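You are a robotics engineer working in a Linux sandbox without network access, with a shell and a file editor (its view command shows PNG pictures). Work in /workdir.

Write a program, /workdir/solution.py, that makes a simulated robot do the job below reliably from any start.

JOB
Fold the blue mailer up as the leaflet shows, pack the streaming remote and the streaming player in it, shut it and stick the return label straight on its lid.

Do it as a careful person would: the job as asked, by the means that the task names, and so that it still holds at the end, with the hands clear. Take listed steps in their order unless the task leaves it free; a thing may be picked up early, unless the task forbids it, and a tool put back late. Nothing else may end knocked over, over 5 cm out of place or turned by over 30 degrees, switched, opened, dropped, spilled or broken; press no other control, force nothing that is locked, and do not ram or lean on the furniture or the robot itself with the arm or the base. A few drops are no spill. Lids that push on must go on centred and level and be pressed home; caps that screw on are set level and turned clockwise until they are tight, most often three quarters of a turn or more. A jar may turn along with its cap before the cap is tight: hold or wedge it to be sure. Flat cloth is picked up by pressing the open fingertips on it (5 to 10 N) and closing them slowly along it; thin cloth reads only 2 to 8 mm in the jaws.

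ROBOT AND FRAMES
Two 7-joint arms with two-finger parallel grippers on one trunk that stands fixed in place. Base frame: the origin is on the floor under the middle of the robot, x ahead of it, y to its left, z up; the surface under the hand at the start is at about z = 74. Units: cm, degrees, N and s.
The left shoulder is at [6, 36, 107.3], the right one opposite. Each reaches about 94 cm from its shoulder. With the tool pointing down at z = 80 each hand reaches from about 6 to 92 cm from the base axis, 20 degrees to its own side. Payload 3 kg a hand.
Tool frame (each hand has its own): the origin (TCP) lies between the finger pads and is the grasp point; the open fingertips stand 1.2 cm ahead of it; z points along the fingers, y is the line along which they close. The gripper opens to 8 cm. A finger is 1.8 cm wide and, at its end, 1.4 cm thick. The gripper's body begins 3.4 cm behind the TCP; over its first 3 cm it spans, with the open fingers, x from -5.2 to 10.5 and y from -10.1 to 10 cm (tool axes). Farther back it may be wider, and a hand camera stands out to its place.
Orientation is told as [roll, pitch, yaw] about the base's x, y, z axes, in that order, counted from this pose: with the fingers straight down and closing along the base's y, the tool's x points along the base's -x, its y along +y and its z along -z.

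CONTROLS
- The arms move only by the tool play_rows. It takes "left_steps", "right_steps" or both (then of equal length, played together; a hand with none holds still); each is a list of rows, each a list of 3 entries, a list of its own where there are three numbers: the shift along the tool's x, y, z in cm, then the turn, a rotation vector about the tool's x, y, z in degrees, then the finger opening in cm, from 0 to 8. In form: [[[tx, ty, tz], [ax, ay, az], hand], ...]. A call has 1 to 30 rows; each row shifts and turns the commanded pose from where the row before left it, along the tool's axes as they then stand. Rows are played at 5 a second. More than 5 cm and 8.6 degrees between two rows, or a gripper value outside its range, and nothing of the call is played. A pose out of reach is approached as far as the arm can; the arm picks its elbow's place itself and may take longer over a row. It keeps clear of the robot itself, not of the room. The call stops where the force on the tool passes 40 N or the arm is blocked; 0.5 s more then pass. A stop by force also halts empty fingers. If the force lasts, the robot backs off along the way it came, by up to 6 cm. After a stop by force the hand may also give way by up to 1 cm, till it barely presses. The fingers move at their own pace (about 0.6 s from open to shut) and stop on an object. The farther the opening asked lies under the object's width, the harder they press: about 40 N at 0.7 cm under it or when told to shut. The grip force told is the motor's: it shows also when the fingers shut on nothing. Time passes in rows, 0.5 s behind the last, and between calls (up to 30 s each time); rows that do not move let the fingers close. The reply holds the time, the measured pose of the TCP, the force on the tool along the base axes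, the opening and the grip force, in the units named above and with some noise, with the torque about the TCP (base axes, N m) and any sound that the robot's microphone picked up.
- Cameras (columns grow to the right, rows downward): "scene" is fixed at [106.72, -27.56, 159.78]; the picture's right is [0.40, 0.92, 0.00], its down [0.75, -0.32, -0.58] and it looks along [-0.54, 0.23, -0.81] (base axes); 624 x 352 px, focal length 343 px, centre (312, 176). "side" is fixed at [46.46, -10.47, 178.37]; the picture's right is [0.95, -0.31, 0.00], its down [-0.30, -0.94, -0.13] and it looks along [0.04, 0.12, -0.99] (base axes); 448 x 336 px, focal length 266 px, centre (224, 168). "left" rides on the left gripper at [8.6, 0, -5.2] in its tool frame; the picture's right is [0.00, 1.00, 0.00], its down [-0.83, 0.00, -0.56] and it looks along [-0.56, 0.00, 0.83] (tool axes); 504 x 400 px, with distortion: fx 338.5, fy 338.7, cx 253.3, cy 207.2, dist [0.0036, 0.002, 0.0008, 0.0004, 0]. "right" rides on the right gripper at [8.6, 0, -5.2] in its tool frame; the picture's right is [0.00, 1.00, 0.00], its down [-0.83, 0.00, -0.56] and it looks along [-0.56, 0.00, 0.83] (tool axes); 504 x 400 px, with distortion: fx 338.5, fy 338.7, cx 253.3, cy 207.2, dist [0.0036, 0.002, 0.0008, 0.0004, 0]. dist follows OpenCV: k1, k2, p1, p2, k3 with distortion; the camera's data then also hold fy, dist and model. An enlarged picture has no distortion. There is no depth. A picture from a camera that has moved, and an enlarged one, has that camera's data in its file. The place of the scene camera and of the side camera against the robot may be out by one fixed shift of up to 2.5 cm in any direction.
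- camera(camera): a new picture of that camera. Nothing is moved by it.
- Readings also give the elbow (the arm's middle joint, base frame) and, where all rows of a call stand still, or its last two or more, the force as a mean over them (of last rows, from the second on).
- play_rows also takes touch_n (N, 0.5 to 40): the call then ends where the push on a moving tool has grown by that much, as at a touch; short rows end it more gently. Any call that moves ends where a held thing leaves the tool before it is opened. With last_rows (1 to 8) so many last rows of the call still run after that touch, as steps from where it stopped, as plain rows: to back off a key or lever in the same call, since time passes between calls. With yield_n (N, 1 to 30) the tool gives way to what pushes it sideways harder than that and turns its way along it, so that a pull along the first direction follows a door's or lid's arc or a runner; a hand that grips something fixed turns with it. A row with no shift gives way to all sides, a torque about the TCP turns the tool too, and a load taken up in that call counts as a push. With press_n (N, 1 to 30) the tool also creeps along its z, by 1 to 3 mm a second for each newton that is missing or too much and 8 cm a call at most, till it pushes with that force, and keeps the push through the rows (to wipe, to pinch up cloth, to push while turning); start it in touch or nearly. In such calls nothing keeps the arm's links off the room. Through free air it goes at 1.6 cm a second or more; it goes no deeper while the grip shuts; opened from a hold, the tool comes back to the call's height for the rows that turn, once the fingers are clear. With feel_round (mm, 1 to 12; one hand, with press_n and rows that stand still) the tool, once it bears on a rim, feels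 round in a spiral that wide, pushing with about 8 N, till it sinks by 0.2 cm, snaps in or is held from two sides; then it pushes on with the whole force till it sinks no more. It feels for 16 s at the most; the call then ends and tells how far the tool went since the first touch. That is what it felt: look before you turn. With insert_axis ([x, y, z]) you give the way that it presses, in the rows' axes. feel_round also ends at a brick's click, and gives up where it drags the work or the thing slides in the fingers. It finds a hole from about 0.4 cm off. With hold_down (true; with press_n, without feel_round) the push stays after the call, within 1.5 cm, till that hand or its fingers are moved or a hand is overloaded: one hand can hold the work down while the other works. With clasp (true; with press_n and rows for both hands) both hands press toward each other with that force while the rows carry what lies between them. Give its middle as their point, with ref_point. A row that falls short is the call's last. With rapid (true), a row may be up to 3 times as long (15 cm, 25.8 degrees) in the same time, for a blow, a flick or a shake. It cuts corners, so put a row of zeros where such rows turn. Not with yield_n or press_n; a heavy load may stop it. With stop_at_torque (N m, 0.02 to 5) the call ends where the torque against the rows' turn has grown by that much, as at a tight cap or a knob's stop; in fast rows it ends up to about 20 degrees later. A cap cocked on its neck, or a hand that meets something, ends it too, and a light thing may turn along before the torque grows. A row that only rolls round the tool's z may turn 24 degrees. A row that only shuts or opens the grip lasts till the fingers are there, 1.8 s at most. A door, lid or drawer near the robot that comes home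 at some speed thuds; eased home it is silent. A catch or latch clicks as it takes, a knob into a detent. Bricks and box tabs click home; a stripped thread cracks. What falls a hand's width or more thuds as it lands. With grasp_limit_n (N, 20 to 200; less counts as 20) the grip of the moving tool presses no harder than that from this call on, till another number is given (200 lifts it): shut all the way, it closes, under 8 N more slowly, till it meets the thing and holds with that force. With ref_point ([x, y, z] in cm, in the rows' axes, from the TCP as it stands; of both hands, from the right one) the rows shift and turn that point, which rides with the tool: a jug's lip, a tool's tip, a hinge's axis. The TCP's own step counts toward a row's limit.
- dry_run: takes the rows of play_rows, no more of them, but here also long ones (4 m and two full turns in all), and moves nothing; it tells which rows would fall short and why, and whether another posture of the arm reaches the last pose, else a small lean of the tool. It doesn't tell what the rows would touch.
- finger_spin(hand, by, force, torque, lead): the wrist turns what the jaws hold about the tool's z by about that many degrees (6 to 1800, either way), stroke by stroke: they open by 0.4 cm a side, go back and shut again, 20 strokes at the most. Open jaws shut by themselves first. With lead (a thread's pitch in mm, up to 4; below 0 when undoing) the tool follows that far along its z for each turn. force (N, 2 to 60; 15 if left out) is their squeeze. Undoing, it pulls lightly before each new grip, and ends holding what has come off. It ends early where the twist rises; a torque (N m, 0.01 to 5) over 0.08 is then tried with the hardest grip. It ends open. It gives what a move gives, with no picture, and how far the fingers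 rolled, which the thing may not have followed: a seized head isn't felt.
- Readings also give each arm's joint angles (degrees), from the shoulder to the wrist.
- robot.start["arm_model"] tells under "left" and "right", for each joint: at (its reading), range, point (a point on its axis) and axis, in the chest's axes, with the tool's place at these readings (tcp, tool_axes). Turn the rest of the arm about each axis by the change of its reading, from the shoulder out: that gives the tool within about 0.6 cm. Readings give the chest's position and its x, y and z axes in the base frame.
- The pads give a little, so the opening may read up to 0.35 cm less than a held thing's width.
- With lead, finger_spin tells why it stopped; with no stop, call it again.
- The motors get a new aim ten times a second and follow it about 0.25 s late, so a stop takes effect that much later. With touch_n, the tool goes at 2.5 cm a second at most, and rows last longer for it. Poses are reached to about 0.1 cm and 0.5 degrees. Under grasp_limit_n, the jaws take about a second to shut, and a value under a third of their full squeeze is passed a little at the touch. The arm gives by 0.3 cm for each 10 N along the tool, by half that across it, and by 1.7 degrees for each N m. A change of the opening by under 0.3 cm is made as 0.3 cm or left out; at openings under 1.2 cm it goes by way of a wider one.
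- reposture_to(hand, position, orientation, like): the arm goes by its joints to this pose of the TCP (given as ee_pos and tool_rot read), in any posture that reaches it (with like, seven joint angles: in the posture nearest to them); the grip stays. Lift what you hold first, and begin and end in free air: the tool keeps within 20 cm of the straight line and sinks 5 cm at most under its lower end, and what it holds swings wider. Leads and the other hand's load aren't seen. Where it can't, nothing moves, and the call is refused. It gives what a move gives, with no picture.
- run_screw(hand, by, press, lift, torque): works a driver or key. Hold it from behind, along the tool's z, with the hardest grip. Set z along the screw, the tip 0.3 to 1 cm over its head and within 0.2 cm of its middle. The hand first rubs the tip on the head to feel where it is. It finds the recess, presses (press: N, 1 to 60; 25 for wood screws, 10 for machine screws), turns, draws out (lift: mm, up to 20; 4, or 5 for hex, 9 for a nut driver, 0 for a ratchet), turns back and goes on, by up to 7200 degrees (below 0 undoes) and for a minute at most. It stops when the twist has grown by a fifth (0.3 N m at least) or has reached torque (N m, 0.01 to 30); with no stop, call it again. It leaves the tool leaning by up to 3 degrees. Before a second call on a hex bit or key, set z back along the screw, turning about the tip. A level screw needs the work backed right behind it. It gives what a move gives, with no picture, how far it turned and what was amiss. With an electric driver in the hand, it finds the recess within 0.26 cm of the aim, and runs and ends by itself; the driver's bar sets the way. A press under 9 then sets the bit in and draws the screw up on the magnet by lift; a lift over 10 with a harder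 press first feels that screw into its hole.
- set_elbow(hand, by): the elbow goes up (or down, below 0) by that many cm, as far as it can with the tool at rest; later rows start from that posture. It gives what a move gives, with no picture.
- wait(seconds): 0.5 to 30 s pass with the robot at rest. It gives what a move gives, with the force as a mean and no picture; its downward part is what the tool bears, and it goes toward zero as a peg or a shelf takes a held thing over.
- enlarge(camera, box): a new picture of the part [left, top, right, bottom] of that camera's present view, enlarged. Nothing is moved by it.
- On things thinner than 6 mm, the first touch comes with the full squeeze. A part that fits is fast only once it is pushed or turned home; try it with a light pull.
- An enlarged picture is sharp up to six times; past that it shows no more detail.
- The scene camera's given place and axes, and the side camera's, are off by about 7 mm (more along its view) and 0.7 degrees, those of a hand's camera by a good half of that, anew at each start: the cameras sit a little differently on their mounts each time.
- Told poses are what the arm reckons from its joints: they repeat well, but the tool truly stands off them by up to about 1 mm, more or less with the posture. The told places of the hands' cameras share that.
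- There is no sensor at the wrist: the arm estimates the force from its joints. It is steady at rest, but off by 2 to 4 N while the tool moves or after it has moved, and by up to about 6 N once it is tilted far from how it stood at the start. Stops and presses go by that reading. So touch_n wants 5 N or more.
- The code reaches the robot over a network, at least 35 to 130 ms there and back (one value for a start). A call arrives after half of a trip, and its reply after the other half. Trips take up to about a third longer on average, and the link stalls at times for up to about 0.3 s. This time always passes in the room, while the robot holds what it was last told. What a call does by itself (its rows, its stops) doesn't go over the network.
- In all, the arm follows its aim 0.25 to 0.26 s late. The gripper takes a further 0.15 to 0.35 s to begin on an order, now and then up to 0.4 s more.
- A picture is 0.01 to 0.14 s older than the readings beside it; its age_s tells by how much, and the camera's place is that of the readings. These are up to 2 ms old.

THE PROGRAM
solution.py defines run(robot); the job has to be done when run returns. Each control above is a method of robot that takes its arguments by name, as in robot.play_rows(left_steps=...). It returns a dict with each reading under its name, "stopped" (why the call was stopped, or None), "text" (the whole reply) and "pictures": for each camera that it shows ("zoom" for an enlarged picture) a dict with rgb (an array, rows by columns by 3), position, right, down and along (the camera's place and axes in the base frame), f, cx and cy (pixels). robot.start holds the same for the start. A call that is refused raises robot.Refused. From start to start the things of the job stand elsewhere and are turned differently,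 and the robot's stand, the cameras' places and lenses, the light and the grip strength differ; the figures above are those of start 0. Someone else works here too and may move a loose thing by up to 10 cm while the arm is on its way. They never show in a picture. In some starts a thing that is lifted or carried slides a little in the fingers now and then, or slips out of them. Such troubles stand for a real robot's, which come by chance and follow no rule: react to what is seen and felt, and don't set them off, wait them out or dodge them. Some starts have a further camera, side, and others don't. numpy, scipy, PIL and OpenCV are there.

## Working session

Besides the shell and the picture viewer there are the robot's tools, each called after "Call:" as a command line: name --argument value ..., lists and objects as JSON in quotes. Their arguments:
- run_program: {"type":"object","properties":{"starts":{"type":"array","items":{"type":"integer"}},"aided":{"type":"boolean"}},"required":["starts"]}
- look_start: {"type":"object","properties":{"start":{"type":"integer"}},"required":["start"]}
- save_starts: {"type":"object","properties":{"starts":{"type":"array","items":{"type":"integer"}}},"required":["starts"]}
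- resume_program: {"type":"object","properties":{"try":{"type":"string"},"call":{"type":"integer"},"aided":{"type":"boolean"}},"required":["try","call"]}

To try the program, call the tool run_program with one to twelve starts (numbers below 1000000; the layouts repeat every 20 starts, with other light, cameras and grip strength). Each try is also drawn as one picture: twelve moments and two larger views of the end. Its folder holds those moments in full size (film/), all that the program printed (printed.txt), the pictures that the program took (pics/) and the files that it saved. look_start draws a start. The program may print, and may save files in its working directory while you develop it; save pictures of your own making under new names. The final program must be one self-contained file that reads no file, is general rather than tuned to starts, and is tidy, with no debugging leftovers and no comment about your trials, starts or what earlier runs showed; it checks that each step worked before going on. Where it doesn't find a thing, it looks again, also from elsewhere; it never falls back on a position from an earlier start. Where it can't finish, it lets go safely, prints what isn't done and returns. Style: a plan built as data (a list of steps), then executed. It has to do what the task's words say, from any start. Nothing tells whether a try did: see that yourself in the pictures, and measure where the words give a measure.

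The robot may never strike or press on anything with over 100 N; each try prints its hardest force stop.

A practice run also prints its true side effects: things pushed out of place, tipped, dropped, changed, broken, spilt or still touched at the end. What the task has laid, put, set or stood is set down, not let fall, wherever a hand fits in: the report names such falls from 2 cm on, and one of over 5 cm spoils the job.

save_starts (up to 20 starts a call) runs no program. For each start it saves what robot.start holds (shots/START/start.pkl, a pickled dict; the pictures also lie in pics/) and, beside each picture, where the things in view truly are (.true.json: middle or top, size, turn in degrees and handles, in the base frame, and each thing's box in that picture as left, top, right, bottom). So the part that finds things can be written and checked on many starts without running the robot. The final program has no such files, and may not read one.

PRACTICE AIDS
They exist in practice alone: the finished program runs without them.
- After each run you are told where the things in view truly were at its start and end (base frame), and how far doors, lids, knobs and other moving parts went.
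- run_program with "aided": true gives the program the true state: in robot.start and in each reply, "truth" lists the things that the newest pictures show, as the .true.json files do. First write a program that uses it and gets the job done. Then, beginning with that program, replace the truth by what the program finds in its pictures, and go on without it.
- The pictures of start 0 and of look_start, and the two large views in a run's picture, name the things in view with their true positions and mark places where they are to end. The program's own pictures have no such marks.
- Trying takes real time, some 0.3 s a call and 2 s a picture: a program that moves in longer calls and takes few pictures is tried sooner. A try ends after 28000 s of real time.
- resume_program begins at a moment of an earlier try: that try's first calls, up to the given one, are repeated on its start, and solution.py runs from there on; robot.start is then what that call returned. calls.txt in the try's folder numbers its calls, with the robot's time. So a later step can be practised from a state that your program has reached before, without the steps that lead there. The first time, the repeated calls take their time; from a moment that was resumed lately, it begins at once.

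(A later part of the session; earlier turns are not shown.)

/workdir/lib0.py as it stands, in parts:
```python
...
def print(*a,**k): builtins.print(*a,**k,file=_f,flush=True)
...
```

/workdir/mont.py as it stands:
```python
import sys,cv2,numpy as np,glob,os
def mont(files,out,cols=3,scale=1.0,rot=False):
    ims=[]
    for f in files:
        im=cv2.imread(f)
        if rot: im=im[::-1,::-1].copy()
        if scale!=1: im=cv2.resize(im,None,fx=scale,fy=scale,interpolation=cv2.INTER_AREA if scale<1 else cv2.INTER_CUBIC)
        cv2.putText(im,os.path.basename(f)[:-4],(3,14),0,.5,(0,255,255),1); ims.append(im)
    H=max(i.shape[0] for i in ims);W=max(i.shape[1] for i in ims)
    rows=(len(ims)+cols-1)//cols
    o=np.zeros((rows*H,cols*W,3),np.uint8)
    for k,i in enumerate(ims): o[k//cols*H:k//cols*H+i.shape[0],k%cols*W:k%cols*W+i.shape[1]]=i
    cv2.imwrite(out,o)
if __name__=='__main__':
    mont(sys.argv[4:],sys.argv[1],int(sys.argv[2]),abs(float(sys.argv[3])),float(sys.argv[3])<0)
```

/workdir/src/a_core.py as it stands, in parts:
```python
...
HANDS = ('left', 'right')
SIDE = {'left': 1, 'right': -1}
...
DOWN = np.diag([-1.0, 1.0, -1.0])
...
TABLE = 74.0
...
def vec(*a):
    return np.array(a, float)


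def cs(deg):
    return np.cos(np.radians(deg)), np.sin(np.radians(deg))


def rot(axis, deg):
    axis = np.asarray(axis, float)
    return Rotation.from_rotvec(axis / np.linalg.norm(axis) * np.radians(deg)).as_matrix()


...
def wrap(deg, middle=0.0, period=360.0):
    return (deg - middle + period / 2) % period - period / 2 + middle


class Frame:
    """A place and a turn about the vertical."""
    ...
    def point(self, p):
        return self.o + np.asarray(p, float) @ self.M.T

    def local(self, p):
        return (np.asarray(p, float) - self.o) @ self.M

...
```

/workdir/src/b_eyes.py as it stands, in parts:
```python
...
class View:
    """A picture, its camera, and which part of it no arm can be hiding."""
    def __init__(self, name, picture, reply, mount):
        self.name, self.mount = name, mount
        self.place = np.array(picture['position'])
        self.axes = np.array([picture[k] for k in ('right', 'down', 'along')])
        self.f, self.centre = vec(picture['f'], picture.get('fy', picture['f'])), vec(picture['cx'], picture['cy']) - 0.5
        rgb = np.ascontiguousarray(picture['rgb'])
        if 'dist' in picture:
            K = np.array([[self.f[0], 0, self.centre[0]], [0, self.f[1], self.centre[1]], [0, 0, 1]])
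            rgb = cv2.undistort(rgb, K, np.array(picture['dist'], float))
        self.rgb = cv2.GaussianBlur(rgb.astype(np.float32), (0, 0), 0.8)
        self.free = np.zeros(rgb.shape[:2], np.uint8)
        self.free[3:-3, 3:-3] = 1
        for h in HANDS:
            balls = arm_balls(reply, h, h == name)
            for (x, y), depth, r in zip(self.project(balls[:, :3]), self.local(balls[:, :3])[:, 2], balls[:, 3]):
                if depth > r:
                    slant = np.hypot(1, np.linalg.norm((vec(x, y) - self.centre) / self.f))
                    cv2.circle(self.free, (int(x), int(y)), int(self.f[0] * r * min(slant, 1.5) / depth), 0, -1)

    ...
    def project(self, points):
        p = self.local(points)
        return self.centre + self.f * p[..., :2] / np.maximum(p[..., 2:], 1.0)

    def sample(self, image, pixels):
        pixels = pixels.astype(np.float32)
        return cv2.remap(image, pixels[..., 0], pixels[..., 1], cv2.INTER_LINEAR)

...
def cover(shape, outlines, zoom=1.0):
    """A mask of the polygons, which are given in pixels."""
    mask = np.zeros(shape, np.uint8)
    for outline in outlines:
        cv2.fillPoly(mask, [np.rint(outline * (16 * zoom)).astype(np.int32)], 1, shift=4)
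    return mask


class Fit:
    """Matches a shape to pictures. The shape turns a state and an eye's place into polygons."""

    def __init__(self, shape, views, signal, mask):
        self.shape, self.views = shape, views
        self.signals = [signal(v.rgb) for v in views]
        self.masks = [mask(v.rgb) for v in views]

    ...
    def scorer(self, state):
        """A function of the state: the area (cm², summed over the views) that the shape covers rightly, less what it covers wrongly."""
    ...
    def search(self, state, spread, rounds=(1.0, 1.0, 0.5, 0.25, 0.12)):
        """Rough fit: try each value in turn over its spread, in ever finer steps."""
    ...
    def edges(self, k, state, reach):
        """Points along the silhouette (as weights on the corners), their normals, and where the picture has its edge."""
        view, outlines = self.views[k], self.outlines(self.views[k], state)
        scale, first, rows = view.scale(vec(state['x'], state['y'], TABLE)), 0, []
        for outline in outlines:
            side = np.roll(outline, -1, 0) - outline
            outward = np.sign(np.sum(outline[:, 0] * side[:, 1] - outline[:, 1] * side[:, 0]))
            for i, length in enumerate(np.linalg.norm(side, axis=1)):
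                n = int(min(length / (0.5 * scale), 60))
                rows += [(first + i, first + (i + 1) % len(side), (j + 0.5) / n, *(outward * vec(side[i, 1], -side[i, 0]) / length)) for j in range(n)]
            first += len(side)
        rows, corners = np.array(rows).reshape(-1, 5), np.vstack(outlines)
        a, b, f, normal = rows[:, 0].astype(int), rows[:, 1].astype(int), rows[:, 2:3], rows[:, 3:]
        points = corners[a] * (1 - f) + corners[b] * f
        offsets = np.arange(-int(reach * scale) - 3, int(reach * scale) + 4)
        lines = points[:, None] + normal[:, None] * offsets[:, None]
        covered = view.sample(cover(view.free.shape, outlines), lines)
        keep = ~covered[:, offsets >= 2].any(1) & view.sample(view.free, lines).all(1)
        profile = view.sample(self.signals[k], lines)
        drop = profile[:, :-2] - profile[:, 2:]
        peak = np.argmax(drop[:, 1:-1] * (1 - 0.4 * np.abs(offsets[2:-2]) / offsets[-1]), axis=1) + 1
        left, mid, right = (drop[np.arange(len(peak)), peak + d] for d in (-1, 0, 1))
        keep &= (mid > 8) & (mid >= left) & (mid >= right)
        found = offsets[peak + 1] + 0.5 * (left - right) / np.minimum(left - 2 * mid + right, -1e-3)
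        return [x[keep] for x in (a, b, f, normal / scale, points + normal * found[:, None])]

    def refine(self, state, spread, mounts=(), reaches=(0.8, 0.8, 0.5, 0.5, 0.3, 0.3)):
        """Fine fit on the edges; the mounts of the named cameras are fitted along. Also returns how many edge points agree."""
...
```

```bash
cd /workdir && python3 mont.py v/a.png 6 0.62 $(ls runs/076_start{0,17}/pics/0{0[1-9],[1-9]?}_{left,right}.png 2>/dev/null); cat runs/076_start{0,17}/log.txt
```

```text
    swing@1 l [-11 -24  -1 144   0  61 -11] 
    swing@3 r [-11 -24  -1 144   0  61 -11] 
left side [ 55.35  25.18 105.82] [9.9, -7.0, 2.5, 126.8, 0.1, 60.3, -77.7]
left near [ 49.45   8.07 110.96] [15.7, 1.4, 14.2, 107.5, 7.1, 84.5, 28.5]
left top [ 54.33  12.07 111.7 ] [15.1, 10.2, 15.0, 95.0, -7.9, 94.6, -14.0]
    swing@16 l [-11 -24   0 144   0  61 -11] 
right side [ 55.32  -9.1  105.66] [14.7, 2.7, 14.1, 115.6, -1.0, 62.0, -60.7]
right near [ 49.46   8.01 110.93] [29.2, 19.8, 15.6, 83.8, 4.9, 88.2, 43.9]
right top [ 54.46   4.01 111.73] [28.3, 31.8, 18.2, 63.8, -9.7, 106.2, -0.5]
    swing@27 r [-11 -24  -1 144   0  61 -11] 
    swing@1 l [-10 -24  -1 144   0  60 -11] 
    swing@3 r [-11 -24  -1 144   0  61 -11] 
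left side [ 44.17   8.32 105.84] [21.9, -13.2, 13.3, 133.1, 3.7, 59.7, -57.1]
left near [ 38.26  -8.67 111.13] [25.7, 5.5, 25.2, 103.4, 9.6, 81.5, 48.6]
left top [ 43.12  -4.72 111.65] [24.3, 13.9, 26.1, 91.1, -4.0, 96.1, 6.2]
    swing@16 l [-11 -24   0 144   0  61 -11] 
right side [ 44.24 -25.91 105.74] [15.6, -26.6, -0.8, 145.8, -0.5, 60.8, -74.6]
right near [ 38.29  -8.72 111.12] [10.6, -17.2, 22.7, 126.1, 14.6, 83.1, 28.5]
right top [ 43.13 -12.78 111.61] [12.5, -8.4, 20.1, 116.6, -1.4, 90.8, -12.6]
    swing@27 r [-11 -24   0 144   0  61 -11] 
```

View /workdir/v/a.png

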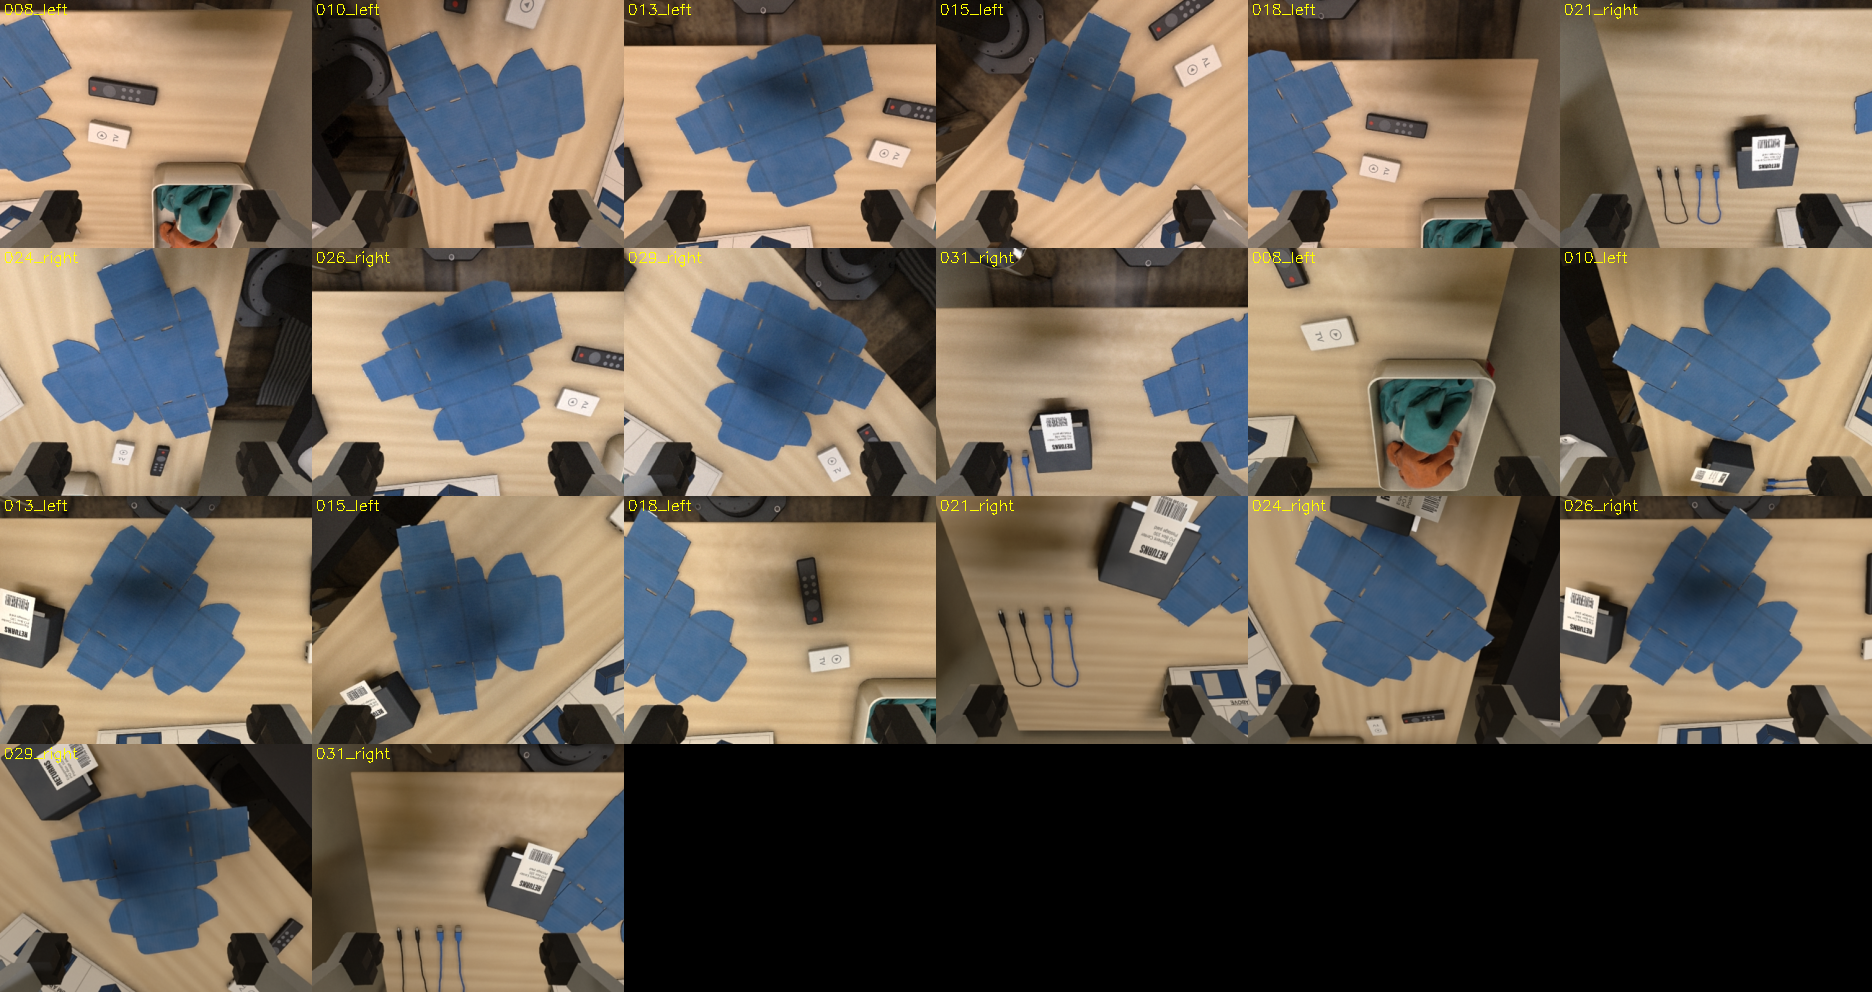

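```bash
cd /workdir && cat > src/c_things.py <<'E'


# ---------------------------------------------------------------- the things

def both_sides(*half):
    return list(half) + [(u, -v) for u, v in half[::-1]]


FRONT, BACK, SIDE_FOLD = -5.41, 5.39, 9.33
EAR = [(5.7, 9), (11.1, 9), (11, 11.9), (9.5, 14.05), (5.7, 14.05)]
# Each panel: its parent, a point on its crease, the way it lies from there, and its outline in the flat blank.
PANELS = {
    'front': (None, (FRONT, 0), (-1, 0), both_sides((FRONT, 9), (-11.2, 9), (-11.2, 1.1), (-10.3, 0.7))),
    'back': (None, (BACK, 0), (1, 0), both_sides((BACK, 9), (11.3, 9))),
    'lid': ('back', (11.3, 0), (1, 0), both_sides((11.3, 8.3), (21.77, 8.3))),
    'tuck': ('lid', (21.77, 0), (1, 0), both_sides((21.77, 7.8), (25.1, 7.8), (26.5, 7.2), (27.05, 5.8))),
}
for _s in (1, -1):
    for _name, _parent, _v, _outline in (
            ('outer', None, SIDE_FOLD, [(-5.6, SIDE_FOLD), (5.6, SIDE_FOLD), (5.6, 15.24), (-5.6, 15.24)]),
            ('top', ('outer', _s), 15.24, [(-5.3, 15.24), (5.3, 15.24), (5.3, 15.9), (-5.3, 15.9)]),
            ('inner', ('top', _s), 15.9, [(-5.2, 15.9), (5.2, 15.9), (4.9, 21.7), (-4.9, 21.7)]),
            ('front ear', 'front', 9, [(-u, v) for u, v in EAR]),
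            ('back ear', 'back', 9, EAR),
            ('wing', 'lid', 8.2, [(11.6, 8.2), (12.3, 10.5), (13.8, 12.2), (16.3, 13.3), (19.5, 13.3), (21.3, 8.2)])):
        PANELS[_name, _s] = _parent, (0, _v * _s), (0, _s), [(u, v * _s) for u, v in _outline]
CARD = {name: np.array([(u, v, 0) for u, v in panel[3]]) for name, panel in PANELS.items()}
CARD[None] = np.array([(u, v, 0) for u, v in both_sides((FRONT, SIDE_FOLD), (BACK, SIDE_FOLD))])


def turn_about(axis, deg):
    return cv2.Rodrigues(np.asarray(axis, float) * np.radians(deg))[0]


def panel_frames(state):
    """For each panel, the turn and the shift that take it from the flat blank to its place."""
    frames = {None: (turn_about(Z, state['yaw']), vec(state['x'], state['y'], TABLE + 0.15))}
    for name, (parent, crease, (du, dv), _) in PANELS.items():
        (R, t), fold, crease = frames[parent], turn_about((dv, -du, 0), state[name]), vec(*crease, 0)
        frames[name] = R @ fold, t + R @ (crease - fold @ crease)
    return frames


def mailer_faces(state, eye):
    """The faces of the card that are turned toward the eye."""
    return [CARD[name] @ R.T + t + 0.15 * np.sign((eye - t) @ R[:, 2]) * R[:, 2] for name, (R, t) in panel_frames(state).items()]


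def blueness(rgb):
    return rgb[..., 2] - rgb[..., 0]


def is_blue(rgb):
    r, g, b = np.moveaxis(rgb, -1, 0)
    return (b > 1.45 * r + 6) & (b > 1.12 * g)


def on_plane(view, image, origin, size, pitch, z):
    """The image seen from straight above on a level plane; rows run along x and columns along y."""
    x, y = np.meshgrid(*(o + np.arange(0, n, pitch) for o, n in zip(origin, size)), indexing='ij')
    points = np.stack([x, y, np.full_like(x, z)], -1)
    pixels = view.project(points)
    return view.sample(image, pixels), view.sample(view.free, pixels) * (view.local(points)[..., 2] > 1) > 0


def blobs(views, mask, z, pitch=0.3):
    """The outlines (x, y in cm) of the patches on a level plane that most views show in the mask's colour."""
    origin, votes = vec(15, -70), 0
    for view in views:
        hit, seen = on_plane(view, mask(view.rgb).astype(np.float32), origin, (80, 140), pitch, z)
        votes = votes + (2 * hit - 1) * seen
    patches = cv2.morphologyEx((votes > 0).astype(np.uint8), cv2.MORPH_CLOSE, np.ones((3, 3), np.uint8))
    outlines = cv2.findContours(patches, cv2.RETR_EXTERNAL, cv2.CHAIN_APPROX_NONE)[0]
    return sorted(((origin + pitch * c[:, 0, ::-1]).astype(np.float32) for c in outlines), key=cv2.contourArea, reverse=True)


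def find_blank(views):
    """The rough state of the flat blank, or None."""
    outlines = blobs(views, is_blue, TABLE + 0.3)
    if not outlines or cv2.contourArea(outlines[0]) < 500:
        return None
    fit, m = Fit(mailer_faces, views, blueness, is_blue), cv2.moments(outlines[0])
    x, y = m['m10'] / m['m00'], m['m01'] / m['m00']
    trials = [{**dict.fromkeys(PANELS, 0.0), 'x': x - 5.6 * cs(a)[0], 'y': y - 5.6 * cs(a)[1], 'yaw': float(a)} for a in range(-180, 180, 6)]
    return fit.search(max(trials, key=fit.scorer(trials[0])), {'x': 4, 'y': 4, 'yaw': 10})
E
cat > w1.py <<'E'
import pickle,sys,time,numpy as np,cv2
G={}; exec(''.join(open('/workdir/src/'+f).read() for f in ('a_core.py','b_eyes.py','c_things.py')),G); globals().update(G)
np.set_printoptions(precision=2,suppress=True,linewidth=170)
def load(run):
    mount={c:np.zeros(6) for c in ('left','right','scene','side')}; V=[];T={}
    for tag,c,r in pickle.load(open(f'runs/{run}/views.pkl','rb')):
        v=View(c,r['pictures'].get(c) or r['pictures']['zoom'],r,mount); v.tag=tag; V.append(v); T.update({t['name']:t for t in r['truth']})
    return V,T,mount
def draw(v,faces,col=(255,255,0),k=1):
    im=cv2.resize((v.rgb*(.55+.45*v.free[...,None])).astype('u1'),None,fx=k,fy=k,interpolation=cv2.INTER_CUBIC)
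    for f in faces: cv2.polylines(im,[np.rint(((v.project(f)+.5)*k-.5)*16).astype('i4')],True,col,1,cv2.LINE_AA,4)
    return im
def sheet(ims,cols,f='v/a.png'):
    H=max(i.shape[0] for i in ims);W=max(i.shape[1] for i in ims); S=np.zeros((H*-(-len(ims)//cols),W*cols,3),'u1')
    for k,i in enumerate(ims): S[k//cols*H:k//cols*H+i.shape[0],k%cols*W:k%cols*W+i.shape[1]]=i
    cv2.imwrite(f,S[...,::-1])
def calib(V):
    s=find_blank([v for v in V if v.name in HANDS]); fit=Fit(mailer_faces,V,blueness,is_blue)
    s,n=fit.refine(s,dict(x=5,y=5,yaw=10),sorted({v.name for v in V}),(3,3,2,1.5,1,.6,.4,.3,.3)); return s,n
if __name__=='__main__':
    acc=[]
    for run in sys.argv[1:]:
        V,T,mount=load(run); t=time.time(); s,n=calib(V)
        print(run,vec(s['x'],s['y'],s['yaw']),T['blue mailer']['centre'],T['blue mailer']['yaw']+90,n,round(time.time()-t,1)); print(*[f'{c}{m}' for c,m in mount.items()])
        B=Frame((s['x'],s['y'],74),s['yaw'])
        u,w=np.meshgrid(np.arange(29,-13,-1/22),np.arange(24,-24,-1/22),indexing='ij'); P=B.point(np.stack([u,w,u*0+.3],-1))
        for v in V:
            if v.name in HANDS and v.tag in('side','near','top'): px=v.project(P); acc.append((v.sample(v.rgb,px),v.sample(v.free,px)[...,None]))
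    im=(sum(a*b for a,b in acc)/np.maximum(1,sum(b*1. for a,b in acc))).astype('u1')
    for c in CARD.values(): cv2.polylines(im,[np.rint(np.c_[24-c[:,1],29-c[:,0]]*22*16).astype('i4')],True,(255,0,0),1,cv2.LINE_AA,4)
    cv2.imwrite('v/b.png',im[...,::-1])
    sheet([draw(v,mailer_faces(s,v.place)) for v in V],4)
E
python3 w1.py 076_start0 076_start17 076_start10
```

```text
Traceback (most recent call last):
  File "/workdir/w1.py", line 23, in <module>
    V,T,mount=load(run); t=time.time(); s,n=calib(V)
              ~~~~^^^^^
  File "/workdir/w1.py", line 7, in load
    v=View(c,r['pictures'].get(c) or r['pictures']['zoom'],r,mount); v.tag=tag; V.append(v); T.update({t['name']:t for t in r['truth']})
  File "<string>", line 235, in __init__
  File "<string>", line 209, in arm_balls
  File "<string>", line 83, in reading
KeyError: 'left_tool_rot'
```

View /workdir/v/b.png

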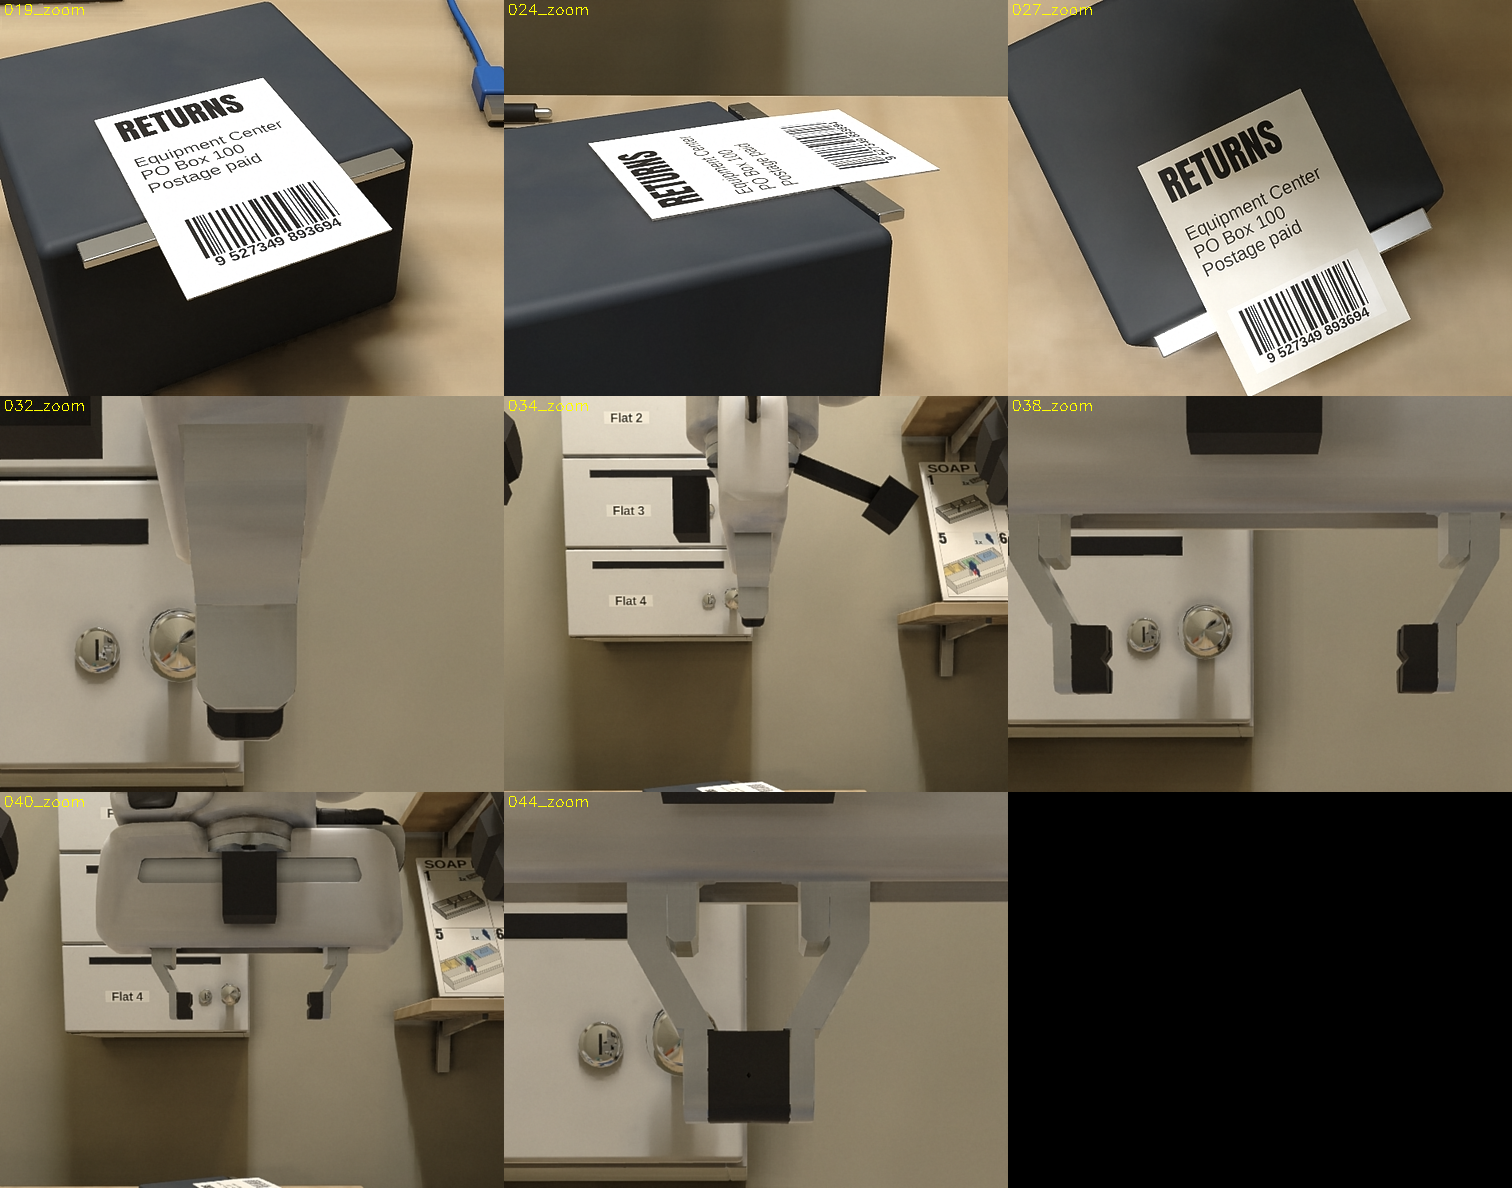

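```bash
cd /workdir && python3 - <<'E'
s=open('w1.py').read()
s=s.replace('''    for tag,c,r in pickle.load(open(f'runs/{run}/views.pkl','rb')):
''','''    for tag,c,r in pickle.load(open(f'runs/{run}/views.pkl','rb')):
        if 'left_elbow' not in r:
            for h in HANDS: r.update({h+'_ee_pos':[46,44*SIDE[h],107.2],h+'_tool_rot':[0,0,0],h+'_gripper_width':8,h+'_elbow':[0,35*SIDE[h],139]})
            if c in HANDS:
                p=r['pictures'][c]; a,d,y=(np.array(p[k]) for k in('along','down','right')); R=np.array([-.56*a-.83*d,y,.83*a-.56*d]).T
                r[c+'_ee_pos']=p['position']-R@vec(8.6,0,-5.2); r[c+'_tool_rot']=Rotation.from_matrix(R@DOWN).as_euler('xyz',degrees=True)
''')
open('w1.py','w').write(s)
E
rm v/*.png; python3 w1.py 076_start0 076_start17 076_start10
```

```text
076_start0 [52.72  5.89 20.28] [52.8, 6.0, 74.1] 20.0 1874 2.9
left[ 0.07  0.21 -0.58 -0.22  0.31 -0.33] right[ 0.07  0.06 -0.13 -0.07 -0.3  -0.12] scene[-2.41  0.62  0.75  0.37 -0.23  0.24] side[ 0.49  0.8  -0.33  0.22  0.29 -0.06]
076_start17 [ 43.64 -13.59  54.4 ] [43.7, -13.6, 74.2] 54.0 1757 2.8
left[ 0.05 -0.17  1.   -0.11 -0.36 -0.12] right[ 0.4   0.32 -0.61 -0.1  -0.03 -0.03] scene[0. 0. 0. 0. 0. 0.] side[ 0.6  -1.05  0.49  0.24 -0.03 -0.12]
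076_start10 [ 43.61  -6.7  -32.55] [43.6, -6.7, 74.1] -33.0 1694 2.8
left[ 0.13  0.38  0.24 -0.75  0.21  0.15] right[-0.25 -0.31 -0.89  0.18 -0.18 -0.04] scene[0. 0. 0. 0. 0. 0.] side[ 0.91  1.36 -0.64  0.56  0.32 -0.19]
```

View /workdir/v/b.png

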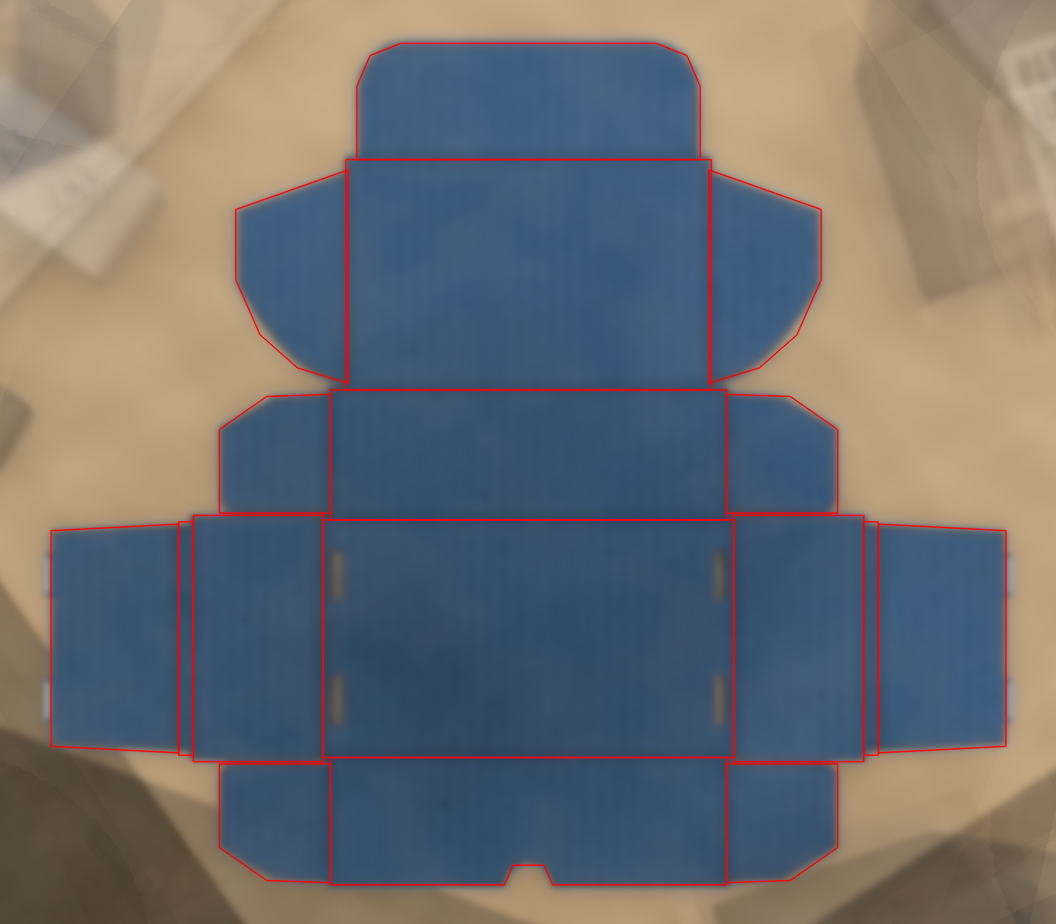

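```bash
cd /workdir && cat > w2.py <<'E'
from w1 import *
import collections
acc=collections.defaultdict(list); names=[None]+list(PANELS); idx=[(n,i) for n in names for i in range(len(CARD[n]))]
for run in ('076_start0','076_start17','076_start10'):
    V,T,mount=load(run); s,n=calib(V); fit=Fit(mailer_faces,V,blueness,is_blue); B=Frame((s['x'],s['y'],74),s['yaw'])
    for k,v in enumerate(V):
        if v.name not in HANDS: continue
        a,b,f,normal,target=fit.edges(k,s,.4); C=np.vstack(mailer_faces(s,v.place)); c=v.project(C)
        r=np.sum((target-(c[a]*(1-f)+c[b]*f))*normal,1)
        for i,ff,rr in zip(a,f[:,0],r):
            n,j=idx[i]; acc[(n[0] if isinstance(n,tuple) else n),j].append((ff,rr))
for (n,j),L in acc.items():
    L=np.array(L); C=CARD[(n,1) if (n,1) in CARD else n]
    if len(L)>15: print(n,C[j,:2],C[(j+1)%len(C),:2],len(L),[round(float(np.median(L[(L[:,0]>=a)&(L[:,0]<=b),1])),2) for a,b in((0,.4),(.3,.7),(.6,1))])
E
python3 w2.py
```

```text
lid [11.3  8.3] [21.77  8.3 ] 29 [0.06, nan, 0.01]
lid [21.77  8.3 ] [21.77 -8.3 ] 28 [0.14, nan, 0.13]
lid [21.77 -8.3 ] [11.3 -8.3] 32 [0.01, nan, 0.05]
tuck [21.77  7.8 ] [25.1  7.8] 111 [-0.01, -0.02, -0.02]
tuck [25.1  7.8] [26.5  7.2] 47 [0.01, 0.06, -0.01]
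tuck [26.5  7.2] [27.05  5.8 ] 40 [0.01, 0.13, 0.12]
tuck [27.05  5.8 ] [27.05 -5.8 ] 365 [0.11, 0.11, 0.11]
tuck [27.05 -5.8 ] [26.5 -7.2] 41 [0.1, 0.11, 0.02]
tuck [26.5 -7.2] [25.1 -7.8] 46 [-0.0, 0.03, 0.01]
tuck [25.1 -7.8] [21.77 -7.8 ] 106 [-0.03, -0.03, -0.01]
outer [5.6  9.33] [ 5.6  15.24] 86 [nan, nan, -0.0]
top [ 5.3  15.24] [ 5.3 15.9] 22 [nan, -0.13, nan]
top [-5.3 15.9] [-5.3  15.24] 22 [nan, -0.19, nan]
inner [ 5.2 15.9] [ 4.9 21.7] 475 [-0.02, -0.02, -0.02]
inner [ 4.9 21.7] [-4.9 21.7] 706 [0.02, -0.01, 0.05]
inner [-4.9 21.7] [-5.2 15.9] 395 [-0.1, -0.1, -0.11]
back ear [11.1  9. ] [11.  11.9] 186 [0.03, 0.01, -0.03]
back ear [11.  11.9] [ 9.5  14.05] 172 [-0.14, -0.05, -0.01]
back ear [ 9.5  14.05] [ 5.7  14.05] 295 [-0.01, -0.01, -0.03]
wing [11.6  8.2] [12.3 10.5] 100 [0.01, 0.01, -0.06]
wing [12.3 10.5] [13.8 12.2] 119 [-0.19, -0.24, -0.3]
wing [13.8 12.2] [16.3 13.3] 158 [-0.27, -0.13, -0.03]
wing [16.3 13.3] [19.5 13.3] 157 [-0.05, -0.05, -0.06]
wing [19.5 13.3] [21.3  8.2] 297 [-0.05, -0.04, -0.04]
front [-11.2   9. ] [-11.2   1.1] 216 [0.12, 0.11, 0.11]
front [-11.2   1.1] [-10.3   0.7] 32 [-0.01, 0.02, 0.04]
front [-10.3   0.7] [-10.3  -0.7] 44 [-0.0, -0.08, -0.0]
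front [-10.3  -0.7] [-11.2  -1.1] 29 [0.03, 0.03, -0.0]
front [-11.2  -1.1] [-11.2  -9. ] 255 [0.12, 0.12, 0.12]
outer [-5.6  15.24] [-5.6   9.33] 71 [-0.06, nan, nan]
front ear [-11.1   9. ] [-11.   11.9] 180 [-0.0, -0.04, -0.11]
front ear [-11.   11.9] [-9.5  14.05] 149 [-0.19, -0.13, -0.04]
front ear [-9.5  14.05] [-5.7  14.05] 283 [-0.02, -0.02, -0.03]
numpy/_core/fromnumeric.py:3860: RuntimeWarning: Mean of empty slice.
  return _methods._mean(a, axis=axis, dtype=dtype,
numpy/_core/_methods.py:144: RuntimeWarning: invalid value encountered in scalar divide
  ret = ret.dtype.type(ret / rcount)
```

```bash
cd /workdir && python3 - <<'E'
s=open('src/c_things.py').read()
s=s.replace("EAR = [(5.7, 9), (11.1, 9), (11, 11.9), (9.5, 14.05), (5.7, 14.05)]","EAR = [(5.7, 9), (11.1, 9), (10.95, 11.65), (9.5, 14.03), (5.7, 14.03)]")
s=s.replace("(-11.2, 9), (-11.2, 1.1), (-10.3, 0.7)","(-11.31, 9), (-11.31, 1.15), (-10.35, 0.7)").replace("(25.1, 7.8), (26.5, 7.2), (27.05, 5.8)","(25.1, 7.8), (26.55, 7.2), (27.16, 5.8)")
s=s.replace("(-5.3, 15.24), (5.3, 15.24), (5.3, 15.9), (-5.3, 15.9)","(-5.15, 15.24), (5.15, 15.24), (5.15, 15.9), (-5.15, 15.9)").replace("(-5.2, 15.9), (5.2, 15.9), (4.9, 21.7), (-4.9, 21.7)","(-5.15, 15.9), (5.15, 15.9), (4.85, 21.7), (-4.85, 21.7)")
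s=s.replace("(11.6, 8.2), (12.3, 10.5), (13.8, 12.2), (16.3, 13.3), (19.5, 13.3), (21.3, 8.2)","(11.6, 8.2), (12.35, 10.4), (14.05, 12), (16.3, 13.25), (19.45, 13.25), (21.27, 8.2)")
i=s.index('def blueness'); s=s[:i]+'''def is_blue(rgb):
    r, g, b = np.moveaxis(rgb, -1, 0)
    return (b > 2.3 * r + 0.05) & (b > 1.55 * g)


def is_white(rgb):
    r, g, b = np.moveaxis(rgb, -1, 0)
    return (b > 1.2 * r) & (r > 0.5)


def is_wood(rgb):
    r, g, b = np.moveaxis(rgb, -1, 0)
    return (np.abs(b / (r + 0.01) - 0.95) < 0.2) & (np.abs(g / (r + 0.01) - 0.98) < 0.1) & (r > 0.3)


# How a thing shows: which pixels may belong to it, and a signal that drops at its outline.
BLUE = is_blue, lambda rgb: rgb[..., 2] - 1.4 * rgb[..., 0]
WHITE = is_white, lambda rgb: 2 * (rgb[..., 2] - rgb[..., 0])
BLACK = lambda rgb: (rgb[..., 0] < 0.4) & ~is_blue(rgb), lambda rgb: -rgb[..., 0]
PAPER = is_white, lambda rgb: rgb[..., 2]


class Slab:
    """A flat, square-cornered thing; its x runs along its length."""

    def __init__(self, name, length, width, height, colour):
        self.name, self.length, self.width, self.height, self.colour = name, length, width, height, colour

    def corners(self, margin=0.0):
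        return np.array([(1, 1, 0), (-1, 1, 0), (-1, -1, 0), (1, -1, 0)]) * (self.length / 2 + margin, self.width / 2 + margin, 0)

    def faces(self, state, eye):
        foot = Frame((state['x'], state['y'], state['z']), state['yaw']).point(self.corners())
        top = foot + self.height * Z
        return [top] + [np.array([foot[k - 1], foot[k], top[k], top[k - 1]]) for k in range(4) if self.height]


REMOTE = Slab('the remote', 13.2, 3.6, 1.6, BLACK)
PLAYER = Slab('the player', 8.8, 5.2, 1.7, WHITE)
LABEL = Slab('the label', 8.5, 6.0, 0.0, PAPER)
FEEDER = Slab('the feeder', 15.4, 12.0, 7.5, BLACK)      # with the label's free end; its middle lies 2.9 cm beyond the label's

PITCH = 0.25
GRID = np.stack(np.meshgrid(np.arange(15, 100, PITCH), np.arange(-70, 70, PITCH), indexing='ij'), -1)


def from_above(views, mask, z):
    """On the grid at height z: the share of the views that show the mask's colour there, and where any view sees."""
    points, hits, looks = np.dstack([GRID, np.full(GRID.shape[:2], z)]), 0.0, 0.0
    for view in views:
        pixels = view.project(points)
        seen = view.sample(view.free, pixels) * (view.local(points)[..., 2] > 1)
        hits, looks = hits + seen * view.sample(mask(view.rgb).astype(np.float32), pixels), looks + seen
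    return (hits / np.maximum(looks, 1)).astype(np.float32), looks > 0


def find_blank(views):
    """The rough state of the flat blank, or None."""
    share, _ = from_above(views, is_blue, TABLE + 0.3)
    n, patch, stats, _ = cv2.connectedComponentsWithStats((share > 0.4).astype(np.uint8))
    if n < 2 or stats[1:, 4].max() * PITCH ** 2 < 500:
        return None
    x, y = GRID[patch == 1 + stats[1:, 4].argmax()].mean(0)
    fit = Fit(mailer_faces, views, *BLUE)
    trials = [{**dict.fromkeys(PANELS, 0.0), 'x': x - 5.6 * cs(a)[0], 'y': y - 5.6 * cs(a)[1], 'yaw': float(a)} for a in range(-180, 180, 6)]
    return fit.search(max(trials, key=fit.scorer(trials[0])), {'x': 4, 'y': 4, 'yaw': 10})


def find_slab(views, slab, z, where):
    """The place of a thing that rests at height z, with its middle where the grid `where` is true; or None."""
    share, seen = from_above(views, slab.colour[0], z + 0.7 * slab.height)
    share = np.where(seen, cv2.morphologyEx(share, cv2.MORPH_CLOSE, np.ones((5, 5), np.uint8)), 0.5).astype(np.float32)
    best, half = (0.45, None), int((slab.length / 2 + 3) / PITCH)
    for yaw in range(-90, 90, 6):
        inner, gap, outer = (cover((2 * half + 1,) * 2, [(slab.corners(m) @ rot(Z, yaw).T)[:, 1::-1] / PITCH + half]) for m in (-0.2, 0.6, 1.8))
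        match = cv2.filter2D(share, -1, inner / inner.sum() - (outer - gap) / (outer - gap).sum()) * where
        if match.max() > best[0]:
            x, y = GRID.reshape(-1, 2)[match.argmax()]
            best = match.max(), {'x': x, 'y': y, 'z': z, 'yaw': float(yaw)}
    if best[1] is None:
        return None
    state, _ = Fit(slab.faces, views, *slab.colour).refine(best[1], {'x': 1, 'y': 1, 'yaw': 8}, reaches=(0.5, 0.4, 0.3, 0.3))
    return Frame((state['x'], state['y'], z), state['yaw']), best[0]


def find_edge(views, y):
    """The x of the table's near edge, around this y."""
    red, seen = from_above(views, lambda rgb: np.minimum(rgb[..., 0], 0.8), TABLE)
    near = np.abs(GRID[0, :, 1] - y) < 30
    rise = ((red[2:] - red[:-2]) * (seen[2:] & seen[:-2]))[:, near].mean(1) * (GRID[1:-1, 0, 0] < 60)
    k = rise.argmax()
    return float(np.average(GRID[k:k + 3, 0, 0], weights=np.maximum(rise[k - 1:k + 2], 0)))
'''
open('src/c_things.py','w').write(s)
s=open('src/b_eyes.py').read()
s=s.replace('''        self.rgb = cv2.GaussianBlur(rgb.astype(np.float32), (0, 0), 0.8)
''','''        rgb = cv2.GaussianBlur(rgb.astype(np.float32), (0, 0), 0.8)
        r, g, b = np.moveaxis(rgb, -1, 0)
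        warm = np.clip(r - b, 0, None) * (r > g) * (g > b)
        self.rgb = rgb / np.median(rgb[warm >= 0.7 * np.percentile(warm, 95)], axis=0)       # the table's wood becomes (1, 1, 1)
''').replace("def __init__(self, shape, views, signal, mask):","def __init__(self, shape, views, mask, signal):").replace("(mid > 8)","(mid > 0.06)").replace("-1e-3)\n        return [x[keep]","-1e-5)\n        return [x[keep]")
open('src/b_eyes.py','w').write(s)
s=open('w1.py').read().replace('blueness,is_blue','*BLUE').replace("(v.rgb*(.55+.45*v.free[...,None])).astype('u1')","np.clip(v.rgb*(205,175,130)*(.55+.45*v.free[...,None]),0,255).astype('u1')")
open('w1.py','w').write(s)
E
cat > w3.py <<'E'
from w1 import *
ims=[]
for run in sys.argv[1:]:
    V,T,mount=load(run); t=time.time(); s,n=calib(V); H=[v for v in V if v.name in HANDS]
    print(run,vec(s['x'],s['y'],s['yaw']),T['blue mailer']['centre'],T['blue mailer']['yaw']+90,n)
    edge=find_edge([v for v in H if v.tag=='side'],s['y']); print(' edge',edge)
    for slab,z,name,c in ((LABEL,81.5,'return label','right'),(REMOTE,74,'streaming remote','left'),(PLAYER,74,'streaming player','left')):
        f,sc=find_slab([v for v in H if v.tag=='things' and v.name==c],slab,z,GRID[...,0]>edge); print(' ',name,f.o,round(f.yaw,1),round(sc,2),T[name]['centre'],wrap(T[name]['yaw']+90,0,180))
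    ims+=[(np.dstack([from_above(H,m,z)[0] for m in(is_white,is_wood,is_blue)])*255).astype('u1')[::-1,::-1] for z in (74,78,83)]
sheet(ims,3)
E
python3 w3.py 076_start0 076_start17 076_start10
```

```text
076_start0 [52.72  5.92 20.39] [52.8, 6.0, 74.1] 20.0 2407
 edge 40.47307657521494Traceback (most recent call last):
  File "/workdir/w3.py", line 8, in <module>
    f,sc=find_slab([v for v in H if v.tag=='things' and v.name==c],slab,z,GRID[...,0]>edge); print(' ',name,f.o,round(f.yaw,1),round(sc,2),T[name]['centre'],wrap(T[name]['yaw']+90,0,180))
         ~~~~~~~~~^^^^^^^^^^^^^^^^^^^^^^^^^^^^^^^^^^^^^^^^^^^^^^^^^^^^^^^^^^^^^^^^^^^^^^^^^
  File "<string>", line 495, in find_slab
  File "<string>", line 363, in refine
ValueError: Integers to negative integer powers are not allowed.
```

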